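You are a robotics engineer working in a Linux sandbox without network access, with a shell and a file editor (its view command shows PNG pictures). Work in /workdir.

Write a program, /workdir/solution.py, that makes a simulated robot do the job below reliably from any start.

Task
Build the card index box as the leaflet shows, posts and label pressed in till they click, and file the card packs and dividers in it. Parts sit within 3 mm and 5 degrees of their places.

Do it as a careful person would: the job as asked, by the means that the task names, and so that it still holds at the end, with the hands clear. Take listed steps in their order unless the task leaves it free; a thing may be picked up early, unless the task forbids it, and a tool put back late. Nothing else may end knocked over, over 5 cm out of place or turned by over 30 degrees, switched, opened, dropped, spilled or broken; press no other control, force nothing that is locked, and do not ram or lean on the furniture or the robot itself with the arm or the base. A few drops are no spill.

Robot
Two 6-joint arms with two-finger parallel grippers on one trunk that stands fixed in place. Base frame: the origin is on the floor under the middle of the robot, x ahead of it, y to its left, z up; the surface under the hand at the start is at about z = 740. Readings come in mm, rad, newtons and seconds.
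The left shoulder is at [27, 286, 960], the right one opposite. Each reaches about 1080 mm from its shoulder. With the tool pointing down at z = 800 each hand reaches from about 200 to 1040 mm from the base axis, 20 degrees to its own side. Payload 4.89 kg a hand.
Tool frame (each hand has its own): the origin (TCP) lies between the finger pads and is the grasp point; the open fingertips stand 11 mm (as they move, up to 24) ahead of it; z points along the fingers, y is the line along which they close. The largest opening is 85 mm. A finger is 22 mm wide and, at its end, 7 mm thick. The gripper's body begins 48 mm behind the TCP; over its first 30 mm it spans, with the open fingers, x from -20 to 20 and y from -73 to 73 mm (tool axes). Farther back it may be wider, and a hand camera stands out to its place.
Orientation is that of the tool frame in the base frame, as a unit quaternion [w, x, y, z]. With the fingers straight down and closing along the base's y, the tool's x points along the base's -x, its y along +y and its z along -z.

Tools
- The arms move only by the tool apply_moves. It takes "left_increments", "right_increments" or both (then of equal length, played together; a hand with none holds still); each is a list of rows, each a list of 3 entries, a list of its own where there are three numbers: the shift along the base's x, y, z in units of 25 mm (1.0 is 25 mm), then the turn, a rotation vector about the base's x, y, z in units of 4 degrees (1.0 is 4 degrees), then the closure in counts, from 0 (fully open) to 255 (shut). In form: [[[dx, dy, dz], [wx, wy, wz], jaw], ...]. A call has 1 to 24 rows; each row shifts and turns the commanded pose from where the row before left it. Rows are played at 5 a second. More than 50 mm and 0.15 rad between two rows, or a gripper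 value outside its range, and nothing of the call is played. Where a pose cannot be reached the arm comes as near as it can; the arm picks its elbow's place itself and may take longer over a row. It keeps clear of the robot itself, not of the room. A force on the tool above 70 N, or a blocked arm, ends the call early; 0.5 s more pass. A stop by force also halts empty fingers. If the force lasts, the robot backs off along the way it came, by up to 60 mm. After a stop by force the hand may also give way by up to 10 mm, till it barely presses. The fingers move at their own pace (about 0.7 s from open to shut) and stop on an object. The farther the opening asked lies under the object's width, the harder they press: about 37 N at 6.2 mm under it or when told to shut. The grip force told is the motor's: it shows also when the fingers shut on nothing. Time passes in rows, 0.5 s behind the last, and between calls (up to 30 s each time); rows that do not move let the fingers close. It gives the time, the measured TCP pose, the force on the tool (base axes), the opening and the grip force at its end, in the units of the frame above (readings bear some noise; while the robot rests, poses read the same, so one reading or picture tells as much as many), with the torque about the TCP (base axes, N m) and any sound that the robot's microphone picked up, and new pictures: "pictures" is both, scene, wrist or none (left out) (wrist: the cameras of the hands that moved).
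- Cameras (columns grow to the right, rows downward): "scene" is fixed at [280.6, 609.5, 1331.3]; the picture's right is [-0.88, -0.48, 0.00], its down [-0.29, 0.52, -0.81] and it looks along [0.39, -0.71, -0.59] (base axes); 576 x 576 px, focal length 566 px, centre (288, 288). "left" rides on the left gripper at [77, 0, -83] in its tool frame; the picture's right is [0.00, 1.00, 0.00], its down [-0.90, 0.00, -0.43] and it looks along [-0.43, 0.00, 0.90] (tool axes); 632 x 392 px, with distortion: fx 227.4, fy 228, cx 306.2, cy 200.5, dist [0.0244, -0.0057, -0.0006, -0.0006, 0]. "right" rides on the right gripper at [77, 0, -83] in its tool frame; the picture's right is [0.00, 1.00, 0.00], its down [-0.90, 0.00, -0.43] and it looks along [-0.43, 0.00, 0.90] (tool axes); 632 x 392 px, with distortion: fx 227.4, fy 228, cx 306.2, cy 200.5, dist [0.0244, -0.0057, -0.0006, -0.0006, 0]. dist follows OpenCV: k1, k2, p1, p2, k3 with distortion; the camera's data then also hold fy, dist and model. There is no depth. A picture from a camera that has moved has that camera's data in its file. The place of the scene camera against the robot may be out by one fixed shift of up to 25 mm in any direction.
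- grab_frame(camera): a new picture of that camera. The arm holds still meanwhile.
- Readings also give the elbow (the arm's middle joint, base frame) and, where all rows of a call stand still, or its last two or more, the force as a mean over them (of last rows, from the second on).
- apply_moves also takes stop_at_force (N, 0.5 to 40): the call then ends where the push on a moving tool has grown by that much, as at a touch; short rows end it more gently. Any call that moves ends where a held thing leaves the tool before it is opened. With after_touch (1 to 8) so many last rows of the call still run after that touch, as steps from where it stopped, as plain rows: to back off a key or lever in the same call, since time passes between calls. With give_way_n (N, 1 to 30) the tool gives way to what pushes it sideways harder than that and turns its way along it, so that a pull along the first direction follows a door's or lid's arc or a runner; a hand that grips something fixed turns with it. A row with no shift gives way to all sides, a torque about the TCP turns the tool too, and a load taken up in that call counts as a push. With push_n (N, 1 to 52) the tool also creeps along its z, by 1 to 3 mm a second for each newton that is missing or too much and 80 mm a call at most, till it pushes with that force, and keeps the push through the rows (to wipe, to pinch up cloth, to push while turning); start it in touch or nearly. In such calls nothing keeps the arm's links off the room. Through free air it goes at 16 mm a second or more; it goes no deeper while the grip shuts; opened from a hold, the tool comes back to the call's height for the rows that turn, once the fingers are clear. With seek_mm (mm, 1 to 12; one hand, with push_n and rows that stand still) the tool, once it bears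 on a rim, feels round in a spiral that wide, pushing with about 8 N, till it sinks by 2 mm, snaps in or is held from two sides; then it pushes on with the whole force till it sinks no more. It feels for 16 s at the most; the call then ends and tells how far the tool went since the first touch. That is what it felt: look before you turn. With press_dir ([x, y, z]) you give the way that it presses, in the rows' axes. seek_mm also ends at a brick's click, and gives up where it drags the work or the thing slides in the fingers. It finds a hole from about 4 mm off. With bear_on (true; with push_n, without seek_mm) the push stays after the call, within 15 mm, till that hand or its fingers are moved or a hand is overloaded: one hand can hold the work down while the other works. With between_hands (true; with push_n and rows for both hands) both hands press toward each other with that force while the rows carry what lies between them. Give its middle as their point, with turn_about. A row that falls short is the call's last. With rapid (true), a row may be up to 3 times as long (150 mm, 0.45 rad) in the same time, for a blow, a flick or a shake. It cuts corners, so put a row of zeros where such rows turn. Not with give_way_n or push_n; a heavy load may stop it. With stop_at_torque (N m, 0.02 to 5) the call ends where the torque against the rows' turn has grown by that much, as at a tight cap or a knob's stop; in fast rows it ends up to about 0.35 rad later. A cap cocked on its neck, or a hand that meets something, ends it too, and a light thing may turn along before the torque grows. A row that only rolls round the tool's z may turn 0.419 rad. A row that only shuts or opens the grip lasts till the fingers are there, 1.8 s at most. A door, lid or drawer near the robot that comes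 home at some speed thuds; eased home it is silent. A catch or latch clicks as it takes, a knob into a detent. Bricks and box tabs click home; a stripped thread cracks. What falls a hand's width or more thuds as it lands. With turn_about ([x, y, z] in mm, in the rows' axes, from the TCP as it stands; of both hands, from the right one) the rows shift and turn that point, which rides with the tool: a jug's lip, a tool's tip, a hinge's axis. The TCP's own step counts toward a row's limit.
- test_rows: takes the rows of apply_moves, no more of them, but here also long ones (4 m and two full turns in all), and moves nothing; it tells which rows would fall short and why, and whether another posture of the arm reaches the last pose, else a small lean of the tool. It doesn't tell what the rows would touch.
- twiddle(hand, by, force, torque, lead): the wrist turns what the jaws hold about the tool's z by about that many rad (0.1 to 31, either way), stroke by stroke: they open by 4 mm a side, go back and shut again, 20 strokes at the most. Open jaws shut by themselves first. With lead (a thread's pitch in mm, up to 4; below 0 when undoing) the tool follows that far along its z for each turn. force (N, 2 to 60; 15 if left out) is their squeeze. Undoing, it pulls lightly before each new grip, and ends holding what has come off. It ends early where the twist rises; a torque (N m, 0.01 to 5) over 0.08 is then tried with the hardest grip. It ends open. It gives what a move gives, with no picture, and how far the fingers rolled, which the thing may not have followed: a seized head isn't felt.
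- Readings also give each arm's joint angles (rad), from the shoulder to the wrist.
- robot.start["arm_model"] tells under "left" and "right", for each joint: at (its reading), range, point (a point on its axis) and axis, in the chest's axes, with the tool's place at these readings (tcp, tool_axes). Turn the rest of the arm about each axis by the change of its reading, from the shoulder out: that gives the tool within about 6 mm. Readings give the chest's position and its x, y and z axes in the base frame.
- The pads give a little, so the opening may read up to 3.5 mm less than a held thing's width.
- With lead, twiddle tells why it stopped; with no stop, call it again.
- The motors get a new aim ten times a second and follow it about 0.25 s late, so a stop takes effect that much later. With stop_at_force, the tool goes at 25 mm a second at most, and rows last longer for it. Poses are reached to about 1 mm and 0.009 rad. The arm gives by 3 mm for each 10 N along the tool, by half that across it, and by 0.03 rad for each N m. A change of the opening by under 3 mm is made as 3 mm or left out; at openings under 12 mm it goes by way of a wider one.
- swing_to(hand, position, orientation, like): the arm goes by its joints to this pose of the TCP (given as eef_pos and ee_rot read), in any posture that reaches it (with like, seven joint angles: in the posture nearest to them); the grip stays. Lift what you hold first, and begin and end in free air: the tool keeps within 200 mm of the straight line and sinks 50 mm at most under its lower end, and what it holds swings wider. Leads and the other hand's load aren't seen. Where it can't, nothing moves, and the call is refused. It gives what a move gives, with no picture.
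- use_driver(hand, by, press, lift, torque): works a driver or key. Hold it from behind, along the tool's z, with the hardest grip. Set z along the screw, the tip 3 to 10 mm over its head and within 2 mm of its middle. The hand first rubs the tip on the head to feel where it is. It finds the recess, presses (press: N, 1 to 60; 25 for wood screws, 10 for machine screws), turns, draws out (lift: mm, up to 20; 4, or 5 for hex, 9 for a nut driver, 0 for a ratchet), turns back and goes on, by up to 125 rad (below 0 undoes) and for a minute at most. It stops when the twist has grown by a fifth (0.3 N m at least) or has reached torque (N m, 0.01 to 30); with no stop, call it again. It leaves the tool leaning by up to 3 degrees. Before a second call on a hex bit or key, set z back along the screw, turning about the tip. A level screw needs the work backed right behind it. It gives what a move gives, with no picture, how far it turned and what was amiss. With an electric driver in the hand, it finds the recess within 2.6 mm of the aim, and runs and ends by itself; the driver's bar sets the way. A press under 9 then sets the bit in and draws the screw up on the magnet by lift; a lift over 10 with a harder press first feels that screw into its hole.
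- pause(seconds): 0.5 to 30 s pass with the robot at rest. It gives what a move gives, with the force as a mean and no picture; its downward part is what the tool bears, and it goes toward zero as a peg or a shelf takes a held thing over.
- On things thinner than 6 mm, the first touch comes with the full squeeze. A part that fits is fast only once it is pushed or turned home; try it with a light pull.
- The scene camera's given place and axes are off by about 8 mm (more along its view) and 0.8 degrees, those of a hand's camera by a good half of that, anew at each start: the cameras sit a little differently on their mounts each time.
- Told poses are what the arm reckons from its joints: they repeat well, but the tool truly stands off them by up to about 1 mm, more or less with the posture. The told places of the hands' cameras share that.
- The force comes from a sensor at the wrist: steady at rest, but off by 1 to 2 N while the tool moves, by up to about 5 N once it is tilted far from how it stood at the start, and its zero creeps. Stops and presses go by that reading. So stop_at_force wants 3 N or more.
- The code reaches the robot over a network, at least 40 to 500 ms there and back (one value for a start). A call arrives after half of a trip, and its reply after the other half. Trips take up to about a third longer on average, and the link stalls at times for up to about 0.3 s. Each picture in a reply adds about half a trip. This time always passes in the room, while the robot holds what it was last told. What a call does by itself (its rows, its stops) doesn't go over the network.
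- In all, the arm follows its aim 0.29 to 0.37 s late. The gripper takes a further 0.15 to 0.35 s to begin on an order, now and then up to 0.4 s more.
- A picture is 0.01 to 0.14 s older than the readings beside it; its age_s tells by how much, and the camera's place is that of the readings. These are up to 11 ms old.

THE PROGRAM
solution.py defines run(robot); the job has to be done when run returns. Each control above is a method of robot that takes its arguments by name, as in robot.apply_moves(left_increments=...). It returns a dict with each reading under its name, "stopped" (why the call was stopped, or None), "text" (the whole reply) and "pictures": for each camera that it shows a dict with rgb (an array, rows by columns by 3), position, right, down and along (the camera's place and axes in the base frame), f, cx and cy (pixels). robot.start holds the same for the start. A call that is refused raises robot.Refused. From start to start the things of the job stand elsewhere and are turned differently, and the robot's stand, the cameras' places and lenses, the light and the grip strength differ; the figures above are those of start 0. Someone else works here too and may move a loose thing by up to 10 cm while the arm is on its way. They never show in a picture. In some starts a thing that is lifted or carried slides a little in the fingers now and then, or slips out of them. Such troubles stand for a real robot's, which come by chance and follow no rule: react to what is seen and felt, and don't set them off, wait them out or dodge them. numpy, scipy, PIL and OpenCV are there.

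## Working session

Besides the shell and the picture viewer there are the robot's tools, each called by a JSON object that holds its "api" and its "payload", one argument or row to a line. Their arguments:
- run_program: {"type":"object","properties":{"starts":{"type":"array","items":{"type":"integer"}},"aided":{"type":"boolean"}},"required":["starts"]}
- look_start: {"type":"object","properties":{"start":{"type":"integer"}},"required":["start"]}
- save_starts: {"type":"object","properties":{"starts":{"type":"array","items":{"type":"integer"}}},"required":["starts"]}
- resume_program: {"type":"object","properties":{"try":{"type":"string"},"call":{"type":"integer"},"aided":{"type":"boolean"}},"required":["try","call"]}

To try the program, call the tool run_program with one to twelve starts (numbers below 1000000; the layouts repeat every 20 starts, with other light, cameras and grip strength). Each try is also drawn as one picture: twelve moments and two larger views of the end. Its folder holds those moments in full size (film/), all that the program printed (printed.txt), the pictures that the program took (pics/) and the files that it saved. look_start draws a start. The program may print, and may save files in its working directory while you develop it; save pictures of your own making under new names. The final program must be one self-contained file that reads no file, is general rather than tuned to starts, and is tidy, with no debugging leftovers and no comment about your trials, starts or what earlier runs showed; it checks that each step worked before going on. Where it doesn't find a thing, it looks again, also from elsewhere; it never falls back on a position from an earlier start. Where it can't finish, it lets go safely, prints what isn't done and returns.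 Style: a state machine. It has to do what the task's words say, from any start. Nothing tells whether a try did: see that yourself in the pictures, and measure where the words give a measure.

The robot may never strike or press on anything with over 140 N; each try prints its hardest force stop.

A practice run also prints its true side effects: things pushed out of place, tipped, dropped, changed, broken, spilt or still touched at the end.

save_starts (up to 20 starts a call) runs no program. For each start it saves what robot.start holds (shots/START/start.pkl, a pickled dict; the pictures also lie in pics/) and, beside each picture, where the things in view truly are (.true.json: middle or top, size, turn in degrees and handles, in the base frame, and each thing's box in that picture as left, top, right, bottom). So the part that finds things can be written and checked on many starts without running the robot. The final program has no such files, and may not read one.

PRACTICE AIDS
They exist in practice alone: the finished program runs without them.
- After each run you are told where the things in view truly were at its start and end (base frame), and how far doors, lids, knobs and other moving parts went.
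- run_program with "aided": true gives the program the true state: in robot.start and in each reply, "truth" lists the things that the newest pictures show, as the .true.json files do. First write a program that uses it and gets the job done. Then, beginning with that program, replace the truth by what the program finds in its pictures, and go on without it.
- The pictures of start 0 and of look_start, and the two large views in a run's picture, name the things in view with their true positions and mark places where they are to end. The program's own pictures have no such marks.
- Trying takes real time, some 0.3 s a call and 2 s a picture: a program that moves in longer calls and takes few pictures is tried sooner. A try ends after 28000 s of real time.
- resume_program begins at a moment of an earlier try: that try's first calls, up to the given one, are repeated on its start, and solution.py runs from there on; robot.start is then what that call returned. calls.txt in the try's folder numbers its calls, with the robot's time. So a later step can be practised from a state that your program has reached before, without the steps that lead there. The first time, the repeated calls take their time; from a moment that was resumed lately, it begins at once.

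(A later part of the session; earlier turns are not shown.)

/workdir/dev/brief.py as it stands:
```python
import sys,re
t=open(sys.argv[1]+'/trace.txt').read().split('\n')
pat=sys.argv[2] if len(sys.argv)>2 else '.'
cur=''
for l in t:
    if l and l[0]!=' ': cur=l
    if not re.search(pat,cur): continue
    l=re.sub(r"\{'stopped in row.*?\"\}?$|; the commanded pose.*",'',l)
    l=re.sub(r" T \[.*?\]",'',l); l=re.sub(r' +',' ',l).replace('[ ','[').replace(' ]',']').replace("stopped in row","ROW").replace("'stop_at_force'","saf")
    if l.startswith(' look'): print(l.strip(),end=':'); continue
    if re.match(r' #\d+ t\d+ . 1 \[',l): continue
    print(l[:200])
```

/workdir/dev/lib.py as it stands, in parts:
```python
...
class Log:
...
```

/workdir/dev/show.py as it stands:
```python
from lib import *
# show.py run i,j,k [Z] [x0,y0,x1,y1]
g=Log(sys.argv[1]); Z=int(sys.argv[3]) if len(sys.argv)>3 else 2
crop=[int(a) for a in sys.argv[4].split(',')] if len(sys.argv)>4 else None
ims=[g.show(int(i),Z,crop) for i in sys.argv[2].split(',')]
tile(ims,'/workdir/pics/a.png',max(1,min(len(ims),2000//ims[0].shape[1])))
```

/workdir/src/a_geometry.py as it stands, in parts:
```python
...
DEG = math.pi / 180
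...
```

```bash
cd /workdir; python3 dev/brief.py runs/016_start6 'right panel' | cut -c1-170 | head -150
```

```text
FIND right panel
 #267 t561 l 24 [572.1 257.9 974.8] e [16.33 -31.26 118.81] F [-0.1 0.2 0.] gap 20.0 0.0 
 #268 t563 l 6 [555. 288.5 855.8] e [-0.77 -0.66 -0.19] F [-0.3 0.6 0.6] gap 20.0 0.1 
look 48: fit panel rack 1 sup 0.87 [-0.02 -0.43 -0.01 0. -0. 0.]
 fit right panel 1 sup 0.93 [0.28 -0.19 0. -3.24 0. 0.04]
 -> truth [-1.3 -0.7 0. 0.2 3.] base [-0.5 -0.4 -0. -0.2 0.]
GRASP right panel
 #270 t566 l 3 [606. 254.4 856.] e [0.99 0.7 0.03] F [-0.7 0.4 0.3] gap 20.0 0.0 
 #271 t569 l 9 {saf: 8} [606. 254.4 810.9] e [0.99 0.7 -0.07] F [-0.4 0.2 0.4] gap 20.0 0.0 
 #272 t571 l 4 [605.9 254.4 811.] e [0.89 0.7 0.03] F [-0.3 0.4 0.5] gap 2.9 25.2 
 #273 t573 l 4 [605.9 254.6 831.4] e [0.89 0.9 0.43] F [-0.1 0.4 -0.7] gap 2.9 25.0 
CARRY right panel
 #274 t578 l 24 [560.2 28.3 975.] e [10.54 45.09 0.] F [-0.6 0.9 -0.1] gap 2.9 24.6 
 #275 t580 l 5 [550.6 -16.5 975.7] e [0.94 0.29 0.7] F [-0.3 0.7 -0.3] gap 2.9 24.6 
look 49: fit right panel 1 sup 0.60 [-0.2 0.66 -0. 0.09 0.01 -0.26]
 fit base 6 sup 0.85 [-0.35 0.64 0.01 0. 0. 0.23]
 -> truth [-0.7 -0.2 0.5 -0. 0.] base [-0.2 -1. -0. -0.5 0.]
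GAUGE right panel
 #277 t586 l 9 {saf: 5} [552.9 -16.1 892.5] e [-1.1 -0.47 -0.52] F [0.1 0.2 0.2] gap 2.9 25.0 
 at [-0.16 -2.16 71.48 0.12 0.17 0.03]
 #278 t588 l 8 {saf: 4} [553.4 -16.3 881.3] e [-0.59 -0.61 3.76] F [-0.1 0.1 1.4] gap 2.9 24.5 ROW 8 (left hand): touch
 at [-0.54 -2.54 60.28 0.12 0.17 0.03]
ALIGN right panel
 #279 t590 l 2 [550.5 -16.3 889.1] e [-0.32 0.78 0.08] F [0.1 0.5 -0.6] gap 2.9 24.6 
look 50: fit right panel 1 sup 0.57 [-0.05 -0.22 0. 0.15 0.01 0.55]
 fit base 6 sup 0.84 [0.09 -0.13 0.04 0. 0. -0.15]
 -> off seat [0.25 -1.25 67.84 0.09 0.14 1.]
 -> truth [-1.1 0.4 0.1 -0.3 0.] base [-0.2 -0.9 -0. -0.3 0.]
INSERT right panel
 #281 t592 l 2 [550. -17.2 883.] e [0.2 -0.02 -0.04] F [0.3 0.3 0.5] gap 2.9 24.6 
 at [-0.13 -0.06 61.95 0.19 0.16 -0.09]
 #282 t594 l 4 {saf: 7} [550. -17.1 881.1] e [0.22 0.11 5.51] F [-0.8 0.8 1.6] gap 2.9 25.1 ROW 4 (left hand): touch
 at [-0.04 -0.1 60.05 0.19 0.16 -0.09]
FEEL right panel
 #283 t595 l 2 [550.3 -17.1 882.6] e [0.41 0.01 -0.45] F [0. 0.5 0.] gap 2.9 25.3 
 #284 t597 l 2 [549.6 -16.8 883.4] e [0.12 0.32 -0.09] F [-0.1 0.2 -0.1] gap 2.9 24.8 
 #285 t598 l 2 [549.8 -17. 883.1] e [0.03 0.43 -0.04] F [0.1 0.6 0.3] gap 2.9 24.7 
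 at [0.14 0.04 62.06 0.19 0.16 -0.09]
 #286 t600 l 4 {saf: 7} [549.7 -16.9 880.8] e [-0.06 0.56 5.22] F [-0.5 0.4 1.1] gap 2.9 24.0 ROW 4 (left hand): touch
 at [0.27 0.09 59.76 0.19 0.16 -0.09]
 #287 t601 l 3 [549.7 -16.7 882.7] e [0.22 -0.5 -0.34] F [-0.1 0.8 0.4] gap 2.9 24.8 
 #288 t603 l 2 [548.7 -16.1 883.4] e [-0.56 -0.4 0.01] F [-0.4 0.6 -0.1] gap 2.9 24.6 
 #289 t604 l 2 [550.4 -16.1 882.9] e [0.36 -0.3 -0.13] F [-0.2 0.6 0.2] gap 2.9 24.7 
 #290 t605 l 2 [549.1 -16.3 882.6] e [-0.02 -0.4 -0.58] F [-0.6 0.3 -0.1] gap 2.9 24.7 
 #291 t606 l 2 [549.2 -16.3 883.7] e [-0.3 -0.5 0.08] F [-0.2 0.5 0.1] gap 2.9 24.3 
 #292 t608 l 2 [549.2 -16.4 882.2] e [-0.58 -0.71 -0.77] F [-0.2 0.3 -0.1] gap 2.9 25.1 
 at [0.93 0.34 61.16 0.19 0.16 -0.09]
 #293 t610 l 4 {saf: 7} [549.1 -15.9 880.] e [-0.66 -0.18 3.69] F [-0.7 1.4 1.4] gap 2.9 25.1 ROW 4 (left hand): touch
 at [1.5 0.11 58.96 0.09 0.1 -0.09]
 #294 t611 l 3 [550.8 -18.5 883.4] e [0.57 -0.37 0.36] F [-0.1 0.7 -0.4] gap 2.9 25.4 
 #295 t612 l 2 [549.9 -17.8 883.2] e [0.17 -0.15 0.51] F [0. 0.4 -0.3] gap 2.9 24.8 
 #296 t614 l 2 [550.8 -18.2 882.6] e [0.66 -0.33 0.07] F [0. 0.7 0.1] gap 2.9 25.1 
 #297 t615 l 2 [550.8 -18. 883.] e [1.16 -0.3 0.02] F [-0.2 0.4 0.3] gap 2.9 25.2 
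 #298 t616 l 2 [550.1 -17.3 883.] e [0.96 0.42 -0.02] F [-0.4 0.5 -0.2] gap 2.9 24.9 
 #299 t618 l 2 [549.9 -18.7 883.4] e [0.56 -0.26 0.33] F [-0.4 0. -0.3] gap 2.9 25.1 
 at [-1.45 0.65 62.35 0.19 0.16 -0.09]
 #300 t619 l 4 {saf: 7} [550.4 -18.6 880.8] e [1.07 -0.13 5.59] F [-0.4 0.5 1.9] gap 2.9 24.6 ROW 4 (left hand): touch
 at [-1.57 0.15 59.75 0.19 0.16 -0.09]
 #301 t621 l 3 [549.2 -17.6 883.] e [0.04 -0.16 -0.04] F [-0.3 0.4 0.] gap 2.9 25.1 
 at [-0.16 0.83 61.96 0.19 0.16 -0.09]
 #302 t622 l 4 {saf: 7} [549. -17.5 880.5] e [-0.15 -0.03 4.91] F [-0.2 1.2 1.5] gap 2.9 25.1 ROW 4 (left hand): touch
 at [0.01 0.97 59.46 0.19 0.16 -0.09]
 #303 t624 l 3 [550.2 -16.1 883.] e [-0.42 0.68 -0.05] F [-0.1 0.3 0.1] gap 2.9 24.6 
 #304 t625 l 2 [551.1 -16.9 882.6] e [0.06 0.56 -0.49] F [-0.4 0.7 -0.2] gap 2.9 25.1 
 #305 t627 l 2 [550.6 -17.4 883.2] e [0.04 -0.06 -0.34] F [-0.2 0.5 -0.2] gap 2.9 24.9 
 #306 t628 l 2 [550.9 -16.7 883.2] e [0.32 0.02 -0.18] F [-0.3 0.5 -0.1] gap 2.9 24.8 
 #307 t629 l 2 [549.9 -16.2 883.1] e [-0.4 0.61 -0.13] F [0.1 0.7 -0.1] gap 2.9 24.8 
 #308 t631 l 2 [550.8 -16.6 882.7] e [-0.22 0.79 -0.47] F [-0.4 0.5 0.2] gap 2.9 24.8 
 at [0.09 -1.04 61.65 0.19 0.16 -0.09]
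 #309 t632 l 4 {saf: 7} [551. -16.8 880.5] e [-0.01 0.62 4.48] F [0. 0.6 0.6] gap 2.9 24.6 ROW 4 (left hand): touch
 at [-0.17 -1.14 59.45 0.19 0.16 0.07]
 #310 t634 l 3 [549.3 -15.7 883.] e [0.23 -0.41 -0.04] F [-0.3 0.5 -0.2] gap 2.9 25.2 
 #311 t635 l 2 [548.5 -15.2 882.5] e [-0.34 -0.32 -0.59] F [-0.2 0.3 0.] gap 2.9 24.5 
 #312 t637 l 2 [548.6 -15.5 883.2] e [-0.8 -0.54 -0.43] F [0. 0.1 0.] gap 2.9 24.7 
 #313 t638 l 2 [549.5 -14.9 883.3] e [-0.37 -0.15 -0.18] F [-0.3 0.8 -0.2] gap 2.9 24.9 
 #314 t639 l 2 [549.1 -15.5 883.1] e [-0.34 -0.36 -0.12] F [-0.3 0.7 0.2] gap 2.9 24.7 
 at [1.79 0.06 62.06 0.19 0.16 -0.09]
 #315 t641 l 4 {saf: 7} [548.9 -15.1 879.] e [-0.53 0.07 3.33] F [0.2 0.4 0.3] gap 2.9 24.9 ROW 4 (left hand): touch
 at [2.31 -0.03 57.96 0.09 0.1 -0.09]
 #316 t642 l 3 [550.9 -19.6 883.2] e [0.26 -0.56 0.16] F [-0.3 0.8 -0.1] gap 2.9 24.6 
 #317 t644 l 2 [551.4 -18.8 883.] e [0.94 -0.42 0.11] F [-0.3 0.7 0.] gap 2.9 24.9 
 #318 t645 l 2 [550. -19. 883.2] e [0.23 -0.49 0.27] F [0. 0.5 -0.4] gap 2.9 24.7 
 #319 t646 l 2 [551.3 -18.8 883.2] e [0.81 -0.36 0.42] F [-0.4 0.3 0.] gap 2.9 24.2 
 #320 t648 l 2 [550.4 -19.5 882.7] e [0.5 -0.93 0.08] F [-0.2 0.4 0.1] gap 2.9 24.7 
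 #321 t649 l 2 [551.1 -18.6 883.] e [0.88 -0.59 0.03] F [-0.2 0.4 -0.1] gap 2.9 24.6 
 at [-1.86 -0.49 61.95 0.19 0.16 -0.09]
 #322 t651 l 4 {saf: 7} [550.7 -18.3 880.3] e [0.5 -0.26 4.79] F [-0.2 0.1 1.8] gap 2.9 25.4 ROW 4 (left hand): touch
 at [-1.61 -0.68 59.26 -0.19 0.33 -0.09]
 #323 t652 l 2 [550.4 -18.1 895.5] e [-0.21 0.14 -0.54] F [-0.4 0.6 -0.3] gap 2.9 24.7 
CARRY right panel
 #324 t654 l 5 [550.1 -17.9 975.] e [0.33 -0.54 0.] F [0. 0.8 -0.5] gap 2.9 25.1 
look 51: fit right panel 1 sup 0.58 [-0.12 0.66 0. 0.01 0. -0.32]
 fit base 6 sup 0.89 [0.26 0.25 0.02 0. 0. 0.08]
 -> truth [-0.5 -0.3 0.1 0.6 0.] base [-0.5 -1.1 -0. -0.4 0.]
GAUGE right panel
 #326 t660 l 9 {saf: 5} [553. -15.3 892.6] e [-0.8 0.54 -0.42] F [0.2 0.6 0.4] gap 2.9 25.3 
 at [0.9 -3.09 71.58 -0.09 -0.06 -0.06]
 #327 t662 l 8 {saf: 4} [553.5 -15.3 881.5] e [-0.32 0.51 4.06] F [-0.1 0.4 1.1] gap 2.9 24.6 ROW 8 (left hand): touch
 at [0.69 -3.55 60.48 -0.09 -0.06 -0.06]
ALIGN right panel
 #328 t664 l 2 [550.5 -17. 888.4] e [-0.12 0.28 -0.62] F [0.2 0.5 -0.6] gap 2.9 24.9 
look 52: fit right panel 1 sup 0.59 [0.08 -0.13 0. 0.15 -0. 0.45]
 fit base 6 sup 0.85 [-0.46 0.04 0.05 0. 0. -0.03]
 -> off seat [-0.04 -0.59 67.98 0.4 0.17 0.83]
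 -> truth [-1. 1.5 -0. -0.2 1.] base [-0.1 -1.2 -0. -0.4 0.]
INSERT right panel
 #330 t666 l 2 [550.4 -16.9 882.9] e [-0.16 0.4 -0.16] F [0. 0.6 0.1] gap 2.9 24.6 
 #331 t668 l 2 [549.6 -17.8 883.2] e [-1.15 -0.13 -0.01] F [0.1 0.1 -0.5] gap 2.9 24.2 
 #332 t669 l 2 [551. -17.2 882.9] e [-0.75 -0.06 -0.17] F [-0.4 0.1 -0.1] gap 2.9 25.1 
 #333 t670 l 2 [551.1 -16.9 883.3] e [-0.25 0.31 0.08] F [0.5 0.7 0.2] gap 2.9 24.7 
 #334 t672 l 2 [550.3 -17.8 883.3] e [-0.54 -0.21 0.32] F [-0.3 0.4 -0.2] gap 2.9 24.6 
 #335 t673 l 2 [550.8 -17.2 883.] e [-0.34 -0.14 0.27] F [-0.2 0.2 -0.1] gap 2.9 24.2 
 at [-0.02 -0.21 61.94 0.44 0.18 0.33]
 #336 t675 l 4 {saf: 7} [550.5 -16.8 879.9] e [-0.6 0.31 4.61] F [-0.4 0.5 0.3] gap 2.9 25.2 ROW 4 (left hand): touch
 at [-0.11 -0.17 58.84 0.38 0.69 0.33]
FEEL right panel
 #337 t676 l 3 [550.1 -17.7 882.7] e [-0.13 -0.03 -0.35] F [-0.2 0.4 0.] gap 2.9 24.9 
 #338 t678 l 2 [550. -17.8 883.6] e [-0.35 -0.17 0.19] F [-0.1 0.3 0.] gap 2.9 25.0 
 at [0.19 0.1 62.55 -0.14 -0.19 -0.24]
 #339 t680 l 5 {saf: 7} [550. -17.9 880.4] e [-0.36 -0.3 5.04] F [-0.6 0.5 1.4] gap 2.9 24.7 ROW 5 (left hand): touch
 at [-0.19 0.12 59.35 -0.17 0.07 0.33]
 #340 t681 l 3 [550.1 -16.9 882.8] e [0.49 -0.13 -0.25] F [0. 0.5 0.3] gap 2.9 25.1 
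 #341 t682 l 2 [549.9 -16.8 883.6] e [0.67 -0.09 0.3] F [-0.1 0.3 -0.1] gap 2.9 25.1 
 at [0.96 -0.18 62.55 -0.11 -0.03 -0.24]
 #342 t684 l 5 {saf: 7} [550. -16.5 880.4] e [0.76 0.2 5.14] F [-0.3 1.1 1.7] gap 2.9 24.8 ROW 5 (left hand): touch
 at [1.08 -0.47 59.35 -0.17 0.07 -0.24]
 #343 t686 l 3 [550.2 -18.3 882.8] e [-0.24 0.29 -0.25] F [-0.4 0.4 0.3] gap 2.9 24.5 
 #344 t687 l 2 [550.4 -18.3 883.6] e [-0.27 0.58 0.3] F [0. 0.6 -0.2] gap 2.9 25.1 
 at [-0.72 -0.09 62.55 -0.17 0.07 -0.24]
 #345 t689 l 5 {saf: 7} [549.9 -17.9 880.] e [-0.8 0.98 4.74] F [0.2 0.3 0.5] gap 2.9 24.6 ROW 5 (left hand): touch
 at [-0.62 0.21 58.94 -0.16 0.48 -0.24]
 #346 t690 l 3 [549.6 -18.6 883.1] e [0.1 -0.6 0.05] F [-0.2 0.3 -0.2] gap 2.9 25.0 
 #347 t692 l 2 [550.3 -18.1 883.] e [0.9 -0.71 0.] F [-0.1 0.3 0.2] gap 2.9 24.9 
 #348 t693 l 2 [549.2 -18.1 882.8] e [0.48 -1.05 -0.26] F [0.2 0.8 -0.2] gap 2.9 24.7 
 #349 t694 l 2 [549.9 -17.5 883.5] e [0.87 -0.87 0.19] F [0.1 0.3 0.] gap 2.9 24.7 
 #350 t696 l 2 [549.1 -18.5 883.3] e [0.36 -1.61 0.43] F [-0.3 0.5 0.] gap 2.9 25.4 
 #351 t697 l 2 [549. -17. 883.] e [-0.27 -0.87 0.38] F [-0.3 0.1 -0.3] gap 2.9 24.8 
 at [0.83 0.98 61.94 0.12 0.25 -0.34]
 #352 t699 l 4 {saf: 7} [549. -17. 880.2] e [-0.27 -0.83 5.02] F [-0.3 1.3 2.1] gap 2.9 24.7 ROW 4 (left hand): touch
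 at [0.83 0.98 59.14 0.12 0.25 -0.34]
 #353 t700 l 3 [551.5 -17.4 882.7] e [0.53 -0.38 -0.36] F [-0.3 0.6 0.] gap 2.9 24.6 
 #354 t701 l 2 [550.6 -16.7 882.7] e [0.17 -0.06 -0.71] F [0. 0.3 -0.2] gap 2.9 24.8 
 #355 t703 l 2 [551.3 -17.2 883.8] e [0.5 -0.24 0.03] F [-0.4 0.2 0.3] gap 2.9 24.6 
 #356 t704 l 2 [551.2 -17. 882.2] e [0.63 -0.15 -0.82] F [-0.1 0.5 -0.2] gap 2.9 25.4 
 #357 t705 l 2 [551.2 -17.2 883.5] e [0.75 -0.25 -0.38] F [-0.3 0.5 -0.3] gap 2.9 25.0 
 #358 t706 l 2 [551.1 -17.2 883.3] e [0.78 -0.37 -0.13] F [-0.1 0.5 -0.1] gap 2.9 24.6 
 at [-0.22 -0.85 62.24 0.12 0.25 -0.34]
 #359 t708 l 4 {saf: 7} [550.8 -17.1 880.] e [0.48 -0.23 4.31] F [-0.3 0.3 0.8] gap 2.9 24.4 ROW 4 (left hand): touch
 at [-0. -0.62 58.94 0.12 0.25 -0.24]
 #360 t710 l 3 [549.6 -15.2 882.6] e [0.19 0.33 -0.46] F [-0.5 0.3 -0.3] gap 2.9 24.6 
```

```bash
cd /workdir; python3 dev/show.py 016_start6 49,50 3 150,60,480,392
```

```text
(no output)
```

View /workdir/pics/a.png

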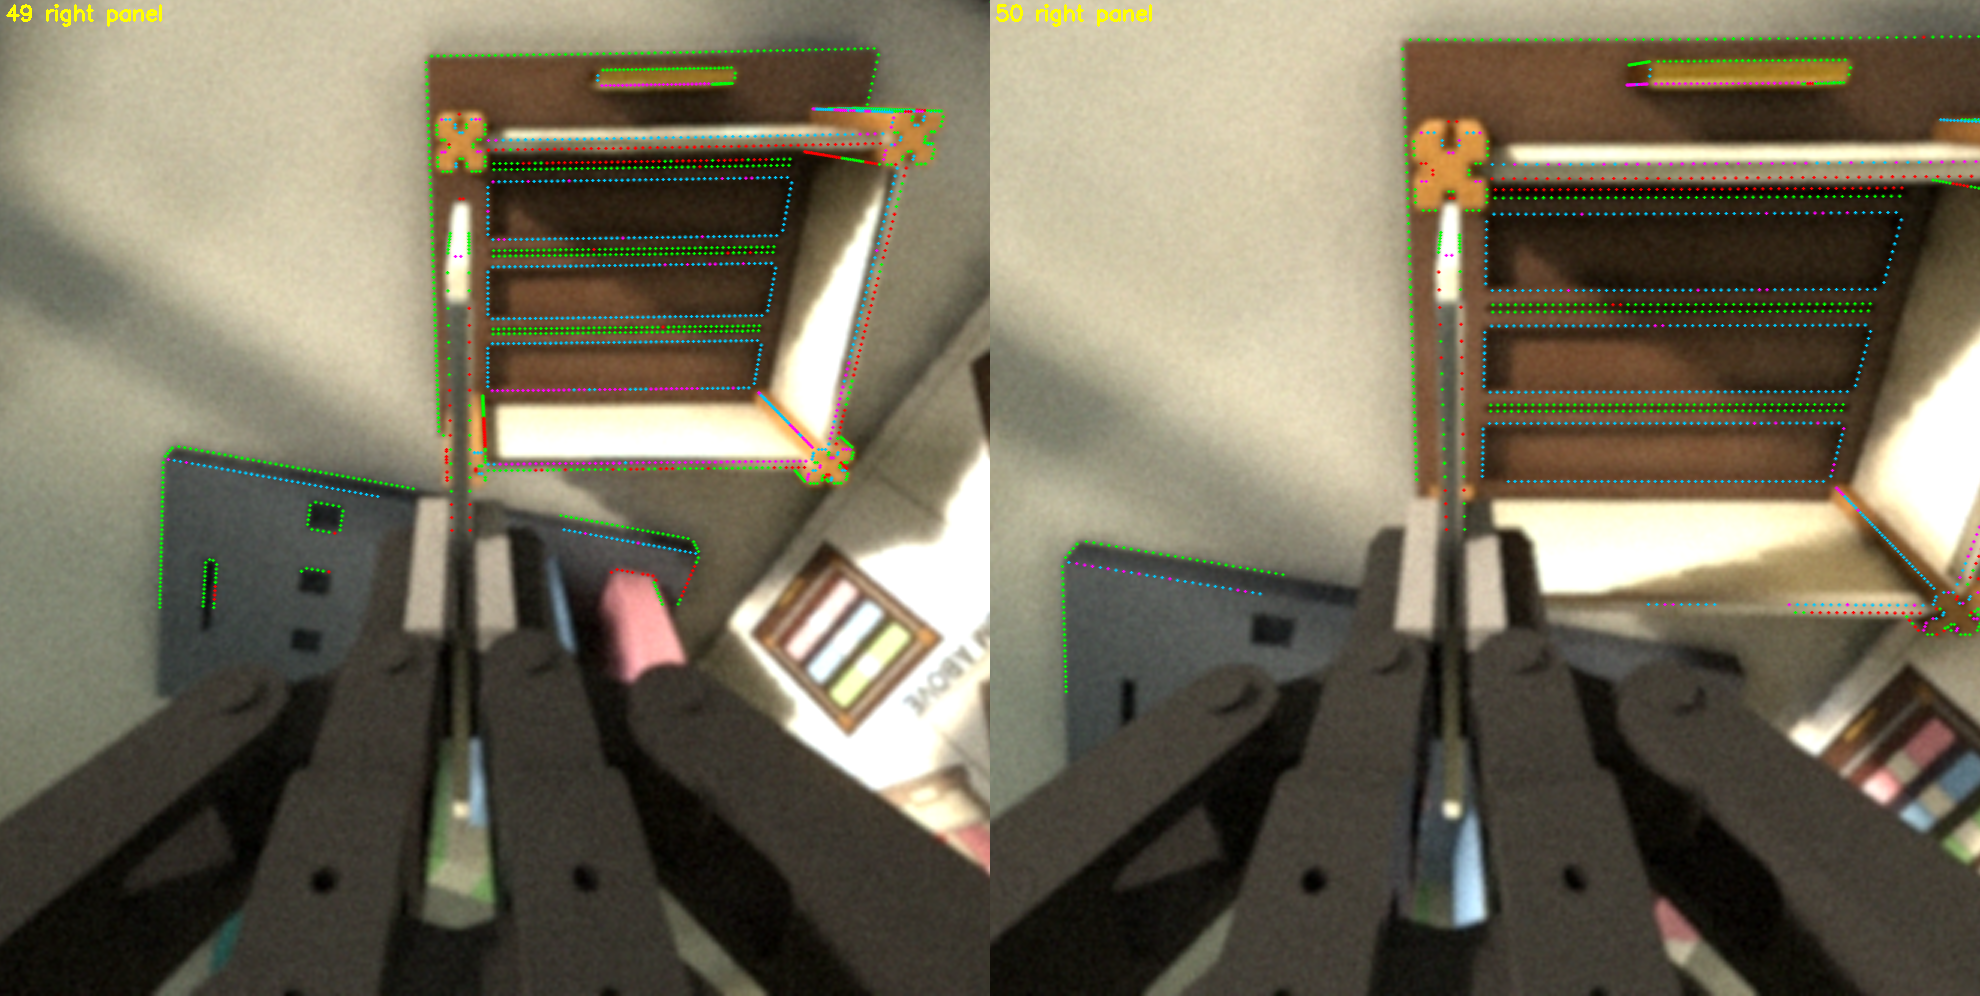

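```bash
cd /workdir; cat > dev/inhand.py <<'EOF'
from lib import *
import collections
for d in sorted(sum([glob.glob('/workdir/runs/%s_start*'%a) for a in sys.argv[1:]],[])):
    L=pickle.load(open(d+'/log.pkl','rb')); R=collections.defaultdict(list)
    for i,e in enumerate(L):
        for n,(p,loc) in e['after'].items():
            if p in('left','right') and p==e['side']:
                nrm=loc[:3,1]*np.sign(loc[1,1]); y0=nrm@loc[:3,3]/nrm[1]   # plane: y at TCP
                R[p,n.split()[-1] if 'post' not in n else 'post'].append([y0,-nrm[0]/DEG,-nrm[2]/DEG,y0-nrm[2]*50])
    out=[]
    for k,v in sorted(R.items()):
        v=np.array(v); out.append('%s %s n%d y %.2f±%.2f yaw %.2f±%.2f roll %.2f±%.2f y50 %.2f±%.2f'%(k[0][0],k[1][:5],len(v),*np.c_[np.median(v,0),v.std(0)].ravel()))
    print(d[-11:]); print('   '+'\n   '.join(out))
EOF
cd dev; python3 inhand.py 015 016
```

```text
015_start10
   r post n2 y -0.22±0.21 yaw 0.07±0.12 roll 0.18±0.52 y50 -0.07±0.24
015_start11
   r post n6 y 0.33±0.06 yaw 0.01±0.07 roll -0.16±0.15 y50 0.17±0.08
/015_start6
   r post n4 y -0.25±0.04 yaw 0.13±0.04 roll 0.46±0.07 y50 0.15±0.03
/015_start7
   r post n6 y -0.53±0.00 yaw 0.09±0.00 roll 0.31±0.00 y50 -0.26±0.00
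/015_start8
   l panel n13 y -0.20±0.16 yaw -0.19±0.09 roll 0.49±0.19 y50 0.22±0.09
   r holde n2 y 0.11±0.27 yaw -0.11±0.05 roll 0.11±0.15 y50 0.21±0.14
   r post n8 y 0.63±0.05 yaw -0.03±0.07 roll 0.00±0.21 y50 0.64±0.14
/015_start9
   l divid n6 y -0.43±0.07 yaw 0.15±0.09 roll 0.02±0.13 y50 -0.41±0.07
   l panel n8 y -0.01±0.25 yaw -0.09±0.24 roll -0.01±0.09 y50 -0.01±0.21
   r holde n2 y -0.10±0.31 yaw -0.04±0.02 roll 0.02±0.09 y50 -0.09±0.39
   r pack n7 y 0.39±0.06 yaw -0.04±0.09 roll 0.07±0.10 y50 0.45±0.07
   r post n8 y 0.32±0.11 yaw 0.03±0.08 roll 0.38±0.24 y50 0.55±0.15
016_start10
   l divid n4 y 0.31±0.16 yaw 0.02±0.07 roll -0.06±0.12 y50 0.34±0.14
   l panel n8 y -0.34±0.44 yaw 0.18±0.31 roll 0.01±0.09 y50 -0.35±0.42
   r holde n2 y -0.10±0.07 yaw 0.04±0.20 roll 0.15±0.28 y50 0.03±0.31
   r pack n6 y 0.06±0.08 yaw -0.03±0.14 roll 0.01±0.14 y50 0.20±0.10
   r post n8 y -0.04±0.05 yaw -0.05±0.10 roll 0.04±0.22 y50 -0.01±0.15
016_start11
   l divid n2 y -0.41±0.09 yaw 0.23±0.07 roll -0.05±0.07 y50 -0.45±0.03
   l panel n8 y 0.13±0.33 yaw -0.03±0.05 roll -0.35±0.26 y50 -0.18±0.11
   r holde n2 y 0.14±0.23 yaw 0.03±0.05 roll 0.45±0.24 y50 0.54±0.02
   r pack n2 y 0.23±0.03 yaw -0.01±0.05 roll -0.06±0.01 y50 0.18±0.04
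   r post n8 y 0.25±0.04 yaw 0.00±0.09 roll 0.18±0.18 y50 0.41±0.13
016_start19
   l divid n4 y 0.06±0.12 yaw 0.21±0.07 roll -0.14±0.08 y50 -0.06±0.05
   l panel n8 y -0.41±0.12 yaw -0.08±0.12 roll 0.65±0.13 y50 0.15±0.07
   r holde n2 y -0.51±0.01 yaw 0.11±0.12 roll 0.28±0.56 y50 -0.27±0.50
   r pack n6 y -0.52±0.10 yaw 0.08±0.09 roll -0.02±0.12 y50 -0.56±0.04
   r post n8 y -0.41±0.05 yaw 0.21±0.06 roll 0.17±0.09 y50 -0.26±0.04
/016_start6
   l panel n15 y -0.10±0.42 yaw -0.14±0.30 roll -0.06±0.10 y50 -0.11±0.39
   r holde n2 y -0.14±0.09 yaw 0.03±0.05 roll 0.31±0.01 y50 0.13±0.10
   r post n8 y -0.24±0.04 yaw 0.17±0.04 roll 0.47±0.08 y50 0.19±0.04
/016_start7
   l divid n4 y -0.53±0.14 yaw 0.07±0.01 roll -0.12±0.11 y50 -0.59±0.06
   l panel n8 y -0.21±0.20 yaw -0.10±0.25 roll -0.09±0.13 y50 -0.26±0.15
   r holde n2 y 0.19±0.01 yaw 0.17±0.09 roll -0.01±0.26 y50 0.18±0.22
   r pack n6 y 0.26±0.09 yaw 0.06±0.08 roll -0.00±0.13 y50 0.18±0.14
   r post n8 y 0.05±0.05 yaw -0.17±0.09 roll 0.15±0.18 y50 0.22±0.12
/016_start8
   l divid n14 y -0.77±0.46 yaw 0.22±0.17 roll -0.05±0.31 y50 -0.84±0.30
   l panel n12 y -0.23±0.34 yaw -0.17±0.11 roll 0.44±0.28 y50 0.23±0.16
   r holde n2 y 0.06±0.25 yaw -0.16±0.18 roll 0.24±0.33 y50 0.27±0.04
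   r pack n5 y 0.65±0.04 yaw 0.09±0.13 roll 0.03±0.03 y50 0.67±0.02
   r post n8 y 0.50±0.04 yaw 0.03±0.07 roll 0.22±0.30 y50 0.72±0.23
```

```bash
cd /workdir; python3 dev/brief.py runs/016_start8 'back panel|left panel|blue pack|blue divider' | grep -E '^[A-Z]|truth|thud|heard|gap 0\.|gap -' | cut -c1-170 | awk '{printf "%s%s", (/^[A-Z]/?"\n":" "), $0}' | head -90; grep -c . runs/016_start8/calls.txt; grep -n -i -E 'slid|slip|left the|thud' runs/016_start8/texts.txt | head -20
```

```text
FIND back panel  -> truth [-1.2 0.6 0.1 0.1 2.] base [-0.3 -0.2 0.1 0. 0.]
GRASP back panel
CARRY back panel  -> truth [-1.2 0.6 -0.6 0. 1.] base [-1. -0.4 0. -0. 0.]
GAUGE back panel
ALIGN back panel  -> truth [-1.1 1. -3.3 0.3 0.] base [-0.9 -0. 0. -0.1 0.]
INSERT back panel
SEAT back panel
CARRY back panel  -> truth [-0.7 1.5 -3.5 -0.4 0.] base [-0.8 -0.2 0. -0.1 0.]
GAUGE back panel
ALIGN back panel  -> truth [-0.4 0.7 -3.6 0.3 0.] base [-0.9 0. 0. -0.1 0.]
INSERT back panel
SEAT back panel
CARRY back panel  -> truth [-1.4 1.6 -2.9 -0.3 1.] base [-0.9 0.2 0. -0.1 0.]
GAUGE back panel
ALIGN back panel  -> truth [-0.9 0.9 -0.3 -0.2 0.] base [-1. 0.1 0. -0.1 0.]
INSERT back panel
SEAT back panel
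RELEASE back panel
CHECK back panel  -> truth [-1.1 0.9 0. -0.1 0.] base [-0.8 0.2 0. -0.1 0.]
NEXT_STEP back panel
FIND left panel  -> truth [-0.5 0.5 0.1 0.2 3.] base [-0.7 -0. -0. -0. 0.]
GRASP left panel  #246 t490 l 4 [582.9 258.1 831.] e [0.05 0.59 0.04] F [0.1 0.7 -0.4] gap 0.0 15.8 
LOST left panel
FIND left panel  -> truth [-0.8 -0.1 0. 0.2 2.] base [-0.7 -0. -0. -0. 0.]
GRASP left panel
CARRY left panel  -> truth [0.3 0.6 -0.3 -0.3 0.] base [-0.9 -0. -0. 0. 0.]
GAUGE left panel
ALIGN left panel  -> truth [-0.7 0.7 0.1 -0.4 0.] base [-0.8 -0. -0. 0. 0.]
INSERT left panel
SEAT left panel
RELEASE left panel
CHECK left panel  -> truth [-0.7 0.4 -0. 0. 0.] base [-0.7 -0.1 -0. 0. 0.]
NEXT_STEP left panel
FIND blue pack  -> truth [0.6 0.3 0.2 0.2 0.] base [-0.8 0.2 -0. -0. 0.]
GRASP blue pack  #345 t696 r 4 [711.7 -214.9 854.7] e [-1.11 -0.54 -0.06] F [0.7 -0.8 -0.9] gap 0.0 22.3 ROW 4 (right hand): the held thing left the tool; {'ROW 4 (right hand)': 'the hel
LOST blue pack
FIND blue pack  -> truth [0.2 -0.8 0. 0.1 0.] base [-0.8 0.2 -0. -0. 0.]
FIND blue pack  -> truth [0.3 -0.4 0. 0.1 0.] base [-0.8 0.2 -0. -0. 0.]
FIND blue pack  -> truth [0.2 -0.8 0. 0.2 0.] base [-0.8 0.2 -0. -0. 0.]
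FIND blue pack  -> truth [0.2 -0.7 0. 0.1 0.] base [-0.8 0.2 -0. -0. 0.]
FIND blue pack  -> truth [0.2 -0.6 0. 0.2 0.] base [-0.8 0.2 -0. -0. 0.]
FIND blue pack  -> truth [0.8 0.7 0.2 0.2 0.] base [-0.8 0.2 -0. -0. 0.]
GRASP blue pack
CARRY blue pack  -> truth [0.4 0.4 0. -0.1 4.] base [0. -0.5 0. 0.1 0.]
GAUGE blue pack
CARRY blue pack  -> truth [0.1 0.5 0.3 -0.1 4.] base [0.3 -0.6 0. 0.1 0.]
GAUGE blue pack
ALIGN blue pack  -> truth [-0.2 1.2 0.4 -0.1 4.] base [0.4 -0.1 0. 0.1 0.]
INSERT blue pack
SEAT blue pack
RELEASE blue pack
CHECK blue pack  -> truth [0.2 0.5 0. 0. 0.] base [0.5 -0.2 0. 0. 0.]
NEXT_STEP blue pack
FIND blue divider  -> truth [-0.5 0.1 0. 0.4 3.] base [-0.7 -0. -0. -0. 0.]
GRASP blue divider
CARRY blue divider  #438 t910 l 12 [690.9 138.5 975.2] e [73.26 142.19 0.63] F [0.5 1.5 0.] gap 0.0 25.6 ROW 7 (left hand): the held thing left the tool; {'heard': 'thud', 'ROW 7 (left hand
LOST blue divider
FIND blue divider  -> truth [-1.4 -48.4 -2.6 0.4 5.] base [-0.7 -0. -0. -0. 0.]
GRASP blue divider  #443 t920 l 4 [751.7 256. 853.9] e [-0.07 -0.24 -0.02] F [0.4 0.9 -0.4] gap 0.0 26.2   #444 t922 l 4 [752. 256. 874.1] e [0.23 -0.24 0.18] F [1. 1.3 -1.1] gap 0.0 25.6 
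LOST blue divider
FIND blue divider  -> truth [-1.7 -47.2 -2.5 0.5 5.] base [-0.7 -0. -0. -0. 0.]
GRASP blue divider  #449 t931 l 4 [751. 256.2 853.6] e [0.44 0.23 -0.34] F [0.7 1.3 -0.8] gap 0.0 25.6   #450 t932 l 4 [750.7 256. 873.8] e [0.14 0.03 -0.14] F [0.4 1.1 -1.3] gap 0.0 25.5 
LOST blue divider
FIND blue divider  -> truth [-1.9 -48.7 -2.2 0.4 5.] base [-0.7 -0. -0. -0. 0.]
GRASP blue divider  #455 t942 l 4 [753. 256.1 853.9] e [0.61 0.27 -0.] F [1. 1.1 -0.3] gap 0.0 26.1   #456 t943 l 4 [753.3 256. 873.7] e [0.91 0.17 -0.2] F [0.4 1.7 -0.3] gap 0.0 25.4 
LOST blue divider
FIND blue divider  -> truth [-12.1 -12. 6. -2.5 5.] base [-0.7 -0. -0. -0. 0.]
FIND blue divider  -> truth [20.7 -12.6 14. 0.5 23.] base [-0.7 -0. -0. -0. 0.]
FIND blue divider  -> truth [-10. 2.5 6. 1.5 5.] base [-0.7 -0. -0. -0. 0.]
FIND blue divider  -> truth [-1.1 3. 6. -0.5 5.] base [-0.7 -0. -0. -0. 0.]
GRASP blue divider
CARRY blue divider  -> truth [35.4 0.9 14.2 0.2 5.] base [-0.4 -0.3 -0. 0. 0.]
GAUGE blue divider
ALIGN blue divider  -> truth [1. 37.3 -21.7 0.4 2.] base [-0.5 0. -0. -0. 0.]
INSERT blue divider
FEEL blue divider
CARRY blue divider  -> truth [35.9 0.2 58.7 0.3 5.] base [-0.5 -0.3 -0. 0. 0.]
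GAUGE blue divider
ALIGN blue divider  -> truth [-0.5 37.7 -21.6 0.1 2.] base [-0.6 -0.3 -0. -0.1 0.]
INSERT blue divider
FEEL blue divider
CARRY blue divider  -> truth [35.5 -0.7 59.6 0.1 4.] base [-0.5 -0.6 -0. 0.1 0.]
GAUGE blue divider
ALIGN blue divider  -> truth [0.2 36.7 -21.9 0.2 2.] base [-0.8 -0.2 -0. 0. 0.]
INSERT blue divider
FEEL blue divider
CARRY blue divider  -> truth [35.9 -0.1 58.8 -0.2 4.] base [-0.7 -0.5 -0. 0.1 0.]
GAUGE blue divider
ALIGN blue divider  -> truth [-0.5 37.3 -21.9 0.3 3.] base [-0.6 -0.3 -0. 0. 0.]
712
7501:stopped in row 4 (right hand): the held thing left the tool; the commanded pose is now the measured one
9519:heard: thud
9520:stopped in row 7 (left hand): the held thing left the tool; the commanded pose is now the measured one
```

```bash
cd /workdir; python3 dev/brief.py runs/016_start8 'back panel' | cut -c1-170 | head -42; grep -n -A3 'LOST blue divider' runs/016_start8/trace.txt | head -8; python3 dev/brief.py runs/016_start8 'CARRY blue divider|FIND blue divider' | cut -c1-220| head -24
```

```text
FIND back panel
 #173 t342 l 8 [709.8 216.7 1035.8] e [0.11 0.86 -0.49] F [-0.1 0.6 0.7] gap 85.1 0.1 
look 35: fit panel rack 8 sup 0.59 [-4.33 -2.07 -5.74 0.05 0.46 0.13]
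 fit panel rack 8 sup 0.58 [13.69 -2.1 -4.81 0.2 0.43 0.1]
 fit panel rack 8 sup 0.49 [-3.45 -2.5 -8.28 -1.31 -0.15 -2.92]
 #175 t349 l 18 [489.7 290.9 855.5] e [-0.72 -0.52 -0.47] F [-0.2 1.1 -1.] gap 20.5 0.0 
look 36: fit panel rack 1 sup 0.87 [0.15 0.79 -0.02 0. -0. -0.26]
 fit back panel 1 sup 0.87 [0.12 -0.35 0. -2.91 0. 0.05]
 -> truth [-1.2 0.6 0.1 0.1 2.] base [-0.3 -0.2 0.1 0. 0.]
GRASP back panel
 #177 t352 l 3 [541.8 257.1 855.6] e [0.87 0.26 -0.36] F [0.2 1.2 -0.2] gap 20.5 0.0 
 #178 t354 l 9 {saf: 8} [541.9 256.9 811.3] e [0.97 0.06 0.34] F [0.4 1.4 -0.3] gap 20.5 0.0 
 #179 t356 l 4 [541.9 256.9 811.3] e [0.97 0.06 0.34] F [0.9 1. -0.3] gap 2.9 26.5 
 #180 t358 l 4 [541.6 257.3 830.7] e [0.67 0.46 -0.26] F [0.3 0.9 -0.7] gap 2.9 27.1 
CARRY back panel
 #181 t361 l 13 [695.9 -2.9 974.7] e [0.38 0.63 -0.3] F [-0.2 0.6 -0.6] gap 2.9 26.3 
look 37: fit back panel 1 sup 0.81 [-0.1 -0.42 0.01 -0.72 0.01 0.13]
 fit base 6 sup 0.86 [0.79 0.22 -0.01 0. -0. 0.02]
 -> truth [-1.2 0.6 -0.6 0. 1.] base [-1. -0.4 0. -0. 0.]
GAUGE back panel
 #183 t366 l 9 {saf: 5} [692.7 -2.8 893.5] e [0.98 0.85 0.2] F [0.9 0.1 0.2] gap 2.9 26.7 
 at [-0.78 -2.39 72.2 0.27 -0.22 -0.08]
 #184 t369 l 9 {saf: 4} [693.2 -3.1 878.1] e [1.42 0.63 1.] F [1.1 1.8 0.9] gap 2.9 26.9 ROW 9 (left hand): touch
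 at [-0.25 -1.44 56.81 0.63 -0.51 0.08]
ALIGN back panel
 #185 t370 l 2 [694.6 -4. 886.4] e [-0.96 0.31 0.28] F [0.1 0.9 -0.3] gap 2.9 26.6 
look 38: fit back panel 1 sup 0.79 [0.06 -0.37 0. -0.67 -0. 0.05]
 fit base 6 sup 0.80 [-0.2 -0.41 -0.02 0. 0. 0.07]
 -> off seat [-0.03 -1.88 68.32 -1.08 0.24 -0.41]
 -> truth [-1.1 1. -3.3 0.3 0.] base [-0.9 -0. 0. -0.1 0.]
INSERT back panel
 #187 t373 l 2 [695.4 -3.7 880.3] e [0.53 0.14 0.2] F [-0.4 -0.4 0.6] gap 2.9 27.1 
 #188 t374 l 2 [694.3 -4.4 879.3] e [0.05 -0.09 -0.6] F [0.1 0.2 -0.8] gap 2.9 27.2 
 #189 t375 l 2 [695.4 -4.4 880.4] e [0.66 -0.5 -0.31] F [-0.5 0.5 -1.] gap 2.9 26.9 
 #190 t376 l 2 [695.1 -3.1 880.8] e [0.97 0.39 0.39] F [0.4 0.9 0.3] gap 2.9 26.5 
 #191 t377 l 2 [694.3 -4.6 879.4] e [0.48 -0.22 -0.31] F [-0.4 0.9 0.2] gap 2.9 27.0 
 #192 t379 l 2 [695.1 -4.2 880.2] e [0.79 -0.43 -0.21] F [0.1 0.8 -1.1] gap 2.9 26.7 
 at [0.15 0.34 62.1 0.04 0.15 0.1]
 #193 t380 l 4 {saf: 7} [694.9 -4. 872.8] e [0.58 -0.25 -0.01] F [-1.6 0.3 0.2] gap 2.9 26.8 
 at [-0.01 0.11 54.7 0.04 0.15 0.1]
SEAT back panel
 at [-0.01 0.11 54.7 0.04 0.15 0.1]
1099:LOST blue divider
1100-FIND blue divider
1101-   #439 t913 l 7  [701.8 292.  898.9] e [ 0.61  0.41 -0.04] F [ 0.5  1.7 -0.7] T [-0.26  0.08  0.01] gap 27.9 0.0  
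1102-   #440 t914 l 1  [701.7 291.8 898.7] e [ 0.51  0.21 -0.24] F [ 0.3  2.1 -1.1] T [-0.31  0.05  0.  ] gap 27.9 0.1  
--
1112:LOST blue divider
1113-FIND blue divider
1114-   #445 t924 l 7  [701.8 291.7 899.2] e [ 0.24 -0.13  0.29] F [ 0.3  1.2 -0.8] T [-0.19  0.06  0.02] gap 27.9 0.1  
FIND blue divider
 #432 t900 l 18 [701.4 291.6 898.9] e [0.07 -0.19 -0.03] F [0.6 1.2 -0.3] gap 27.9 0.1 
look 87: fit panel rack 1 sup 0.90 [0.16 -0.19 -0. 0. -0. -0.07]
 fit blue divider 1 sup 0.87 [-0.14 0.12 -0. 2.64 -0. -0.12]
 -> truth [-0.5 0.1 0. 0.4 3.] base [-0.7 -0. -0. -0. 0.]
CARRY blue divider
 #438 t910 l 12 [690.9 138.5 975.2] e [73.26 142.19 0.63] F [0.5 1.5 0.] gap 0.0 25.6 ROW 7 (left hand): the held thing left the tool; {'heard': 'thud', 'ROW 7 (left hand)': 'the held thing left the t
FIND blue divider
 #439 t913 l 7 [701.8 292. 898.9] e [0.61 0.41 -0.04] F [0.5 1.7 -0.7] gap 27.9 0.0 
look 88: fit panel rack 1 sup 0.87 [-0.23 0.39 -0.03 0. -0. 0.03]
 fit blue divider 1 sup 0.49 [0.38 0.36 0. -3.13 0. -0.2]
 -> truth [-1.4 -48.4 -2.6 0.4 5.] base [-0.7 -0. -0. -0. 0.]
FIND blue divider
 #445 t924 l 7 [701.8 291.7 899.2] e [0.24 -0.13 0.29] F [0.3 1.2 -0.8] gap 27.9 0.1 
look 89: fit panel rack 1 sup 0.90 [0.25 -0.11 0. 0.01 -0. 0.01]
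 fit blue divider 1 sup 0.45 [0.43 -0.74 0. -3.11 0. -0.25]
 -> truth [-1.7 -47.2 -2.5 0.5 5.] base [-0.7 -0. -0. -0. 0.]
FIND blue divider
 #451 t935 l 7 [701.6 292.1 898.8] e [0.16 0.51 -0.14] F [0.7 1.9 -0.5] gap 27.9 0.0 
look 90: fit panel rack 1 sup 0.86 [0.03 -0.11 -0.04 0.01 -0. -0.02]
 fit blue divider 1 sup 0.44 [0.5 1.21 0. -2.71 0. -0.11]
 -> truth [-1.9 -48.7 -2.2 0.4 5.] base [-0.7 -0. -0. -0. 0.]
FIND blue divider
 #457 t946 l 7 [702. 292.5 899.1] e [0.66 0.95 0.2] F [0. 1.9 -1.] gap 27.9 0.1 
```

View /workdir/runs/016_start8/film.png

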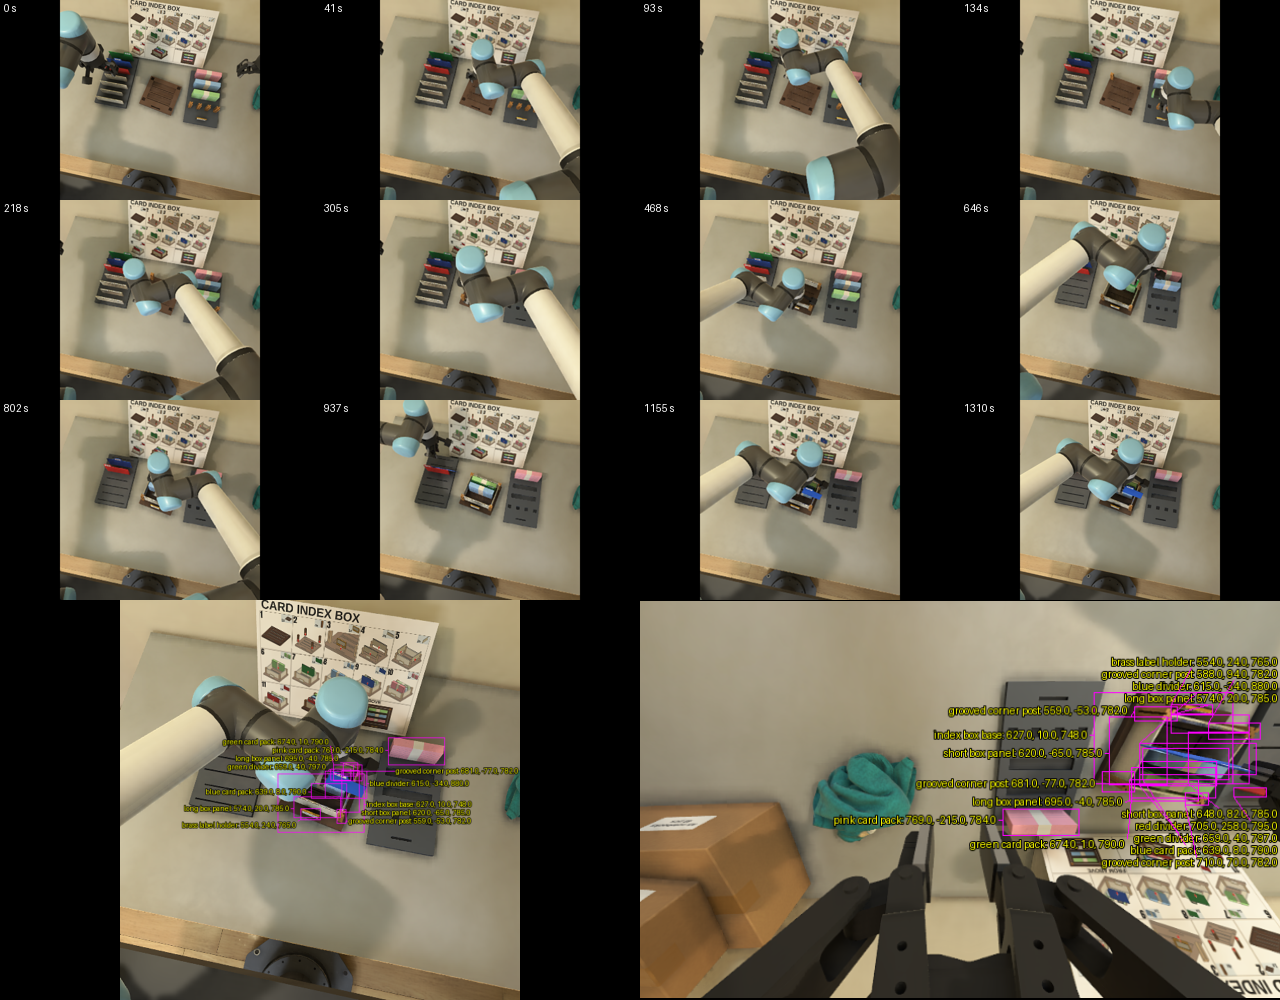

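```bash
cd /workdir/dev; python3 - <<'EOF'
from lib import *
g=Log('016_start8')
for i in range(87,97):
    e=g.L[i]
    print(i,[(t['name'] if 'name' in t else '', t['centre'],t['yaw'],t['tilt']) for t in e['truth'] if 'divider' in str(t)])
ims=[cv2.imread(g.files[i]) for i in (88,91,92,93)]
cv2.imwrite('/workdir/pics/a.png',np.vstack([np.hstack(ims[:2]),np.hstack(ims[2:])]))
print(g.L[88]['truth'][0])
EOF
```

```text
87 [('red divider', [707.0, 258.0, 795.0], -90.0, 3), ('blue divider', [749.0, 257.0, 795.0], -90.0, 3), ('green divider', [658.0, 4.0, 797.0], -101.0, 2)]
88 [('red divider', [706.0, 258.0, 795.0], -90.0, 5), ('blue divider', [715.0, 221.0, 803.0], -91.0, 23), ('green divider', [658.0, 4.0, 797.0], -101.0, 2)]
89 [('red divider', [706.0, 258.0, 795.0], -90.0, 5), ('blue divider', [715.0, 221.0, 803.0], -91.0, 23), ('green divider', [658.0, 4.0, 797.0], -101.0, 2)]
90 [('red divider', [706.0, 258.0, 795.0], -90.0, 5), ('blue divider', [715.0, 221.0, 803.0], -91.0, 23), ('green divider', [658.0, 4.0, 797.0], -101.0, 2)]
91 [('red divider', [706.0, 258.0, 795.0], -90.0, 5), ('blue divider', [715.0, 221.0, 803.0], -91.0, 23), ('green divider', [658.0, 4.0, 797.0], -101.0, 2)]
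92 [('red divider', [706.0, 258.0, 795.0], -90.0, 5), ('blue divider', [715.0, 221.0, 803.0], -91.0, 23), ('green divider', [658.0, 4.0, 797.0], -101.0, 2)]
93 [('red divider', [706.0, 258.0, 795.0], -90.0, 5), ('blue divider', [715.0, 221.0, 803.0], -91.0, 23), ('green divider', [658.0, 4.0, 797.0], -101.0, 2)]
94 [('red divider', [706.0, 258.0, 795.0], -90.0, 5), ('blue divider', [715.0, 221.0, 803.0], -91.0, 23), ('green divider', [658.0, 4.0, 797.0], -101.0, 2)]
95 [('red divider', [706.0, 258.0, 795.0], -90.0, 5), ('blue divider', [715.0, 221.0, 803.0], -91.0, 23), ('green divider', [658.0, 4.0, 797.0], -101.0, 2)]
96 [('red divider', [706.0, 258.0, 795.0], -90.0, 5), ('blue divider', [715.0, 221.0, 803.0], -91.0, 23), ('green divider', [658.0, 4.0, 797.0], -101.0, 2)]
{'name': 'index box base', 'centre': [627.0, 10.0, 748.0], 'size': [178.0, 167.0, 16.0], 'yaw': -101.0, 'tilt': 0, 'foot_top_z': [740.0, 756.0]}
```

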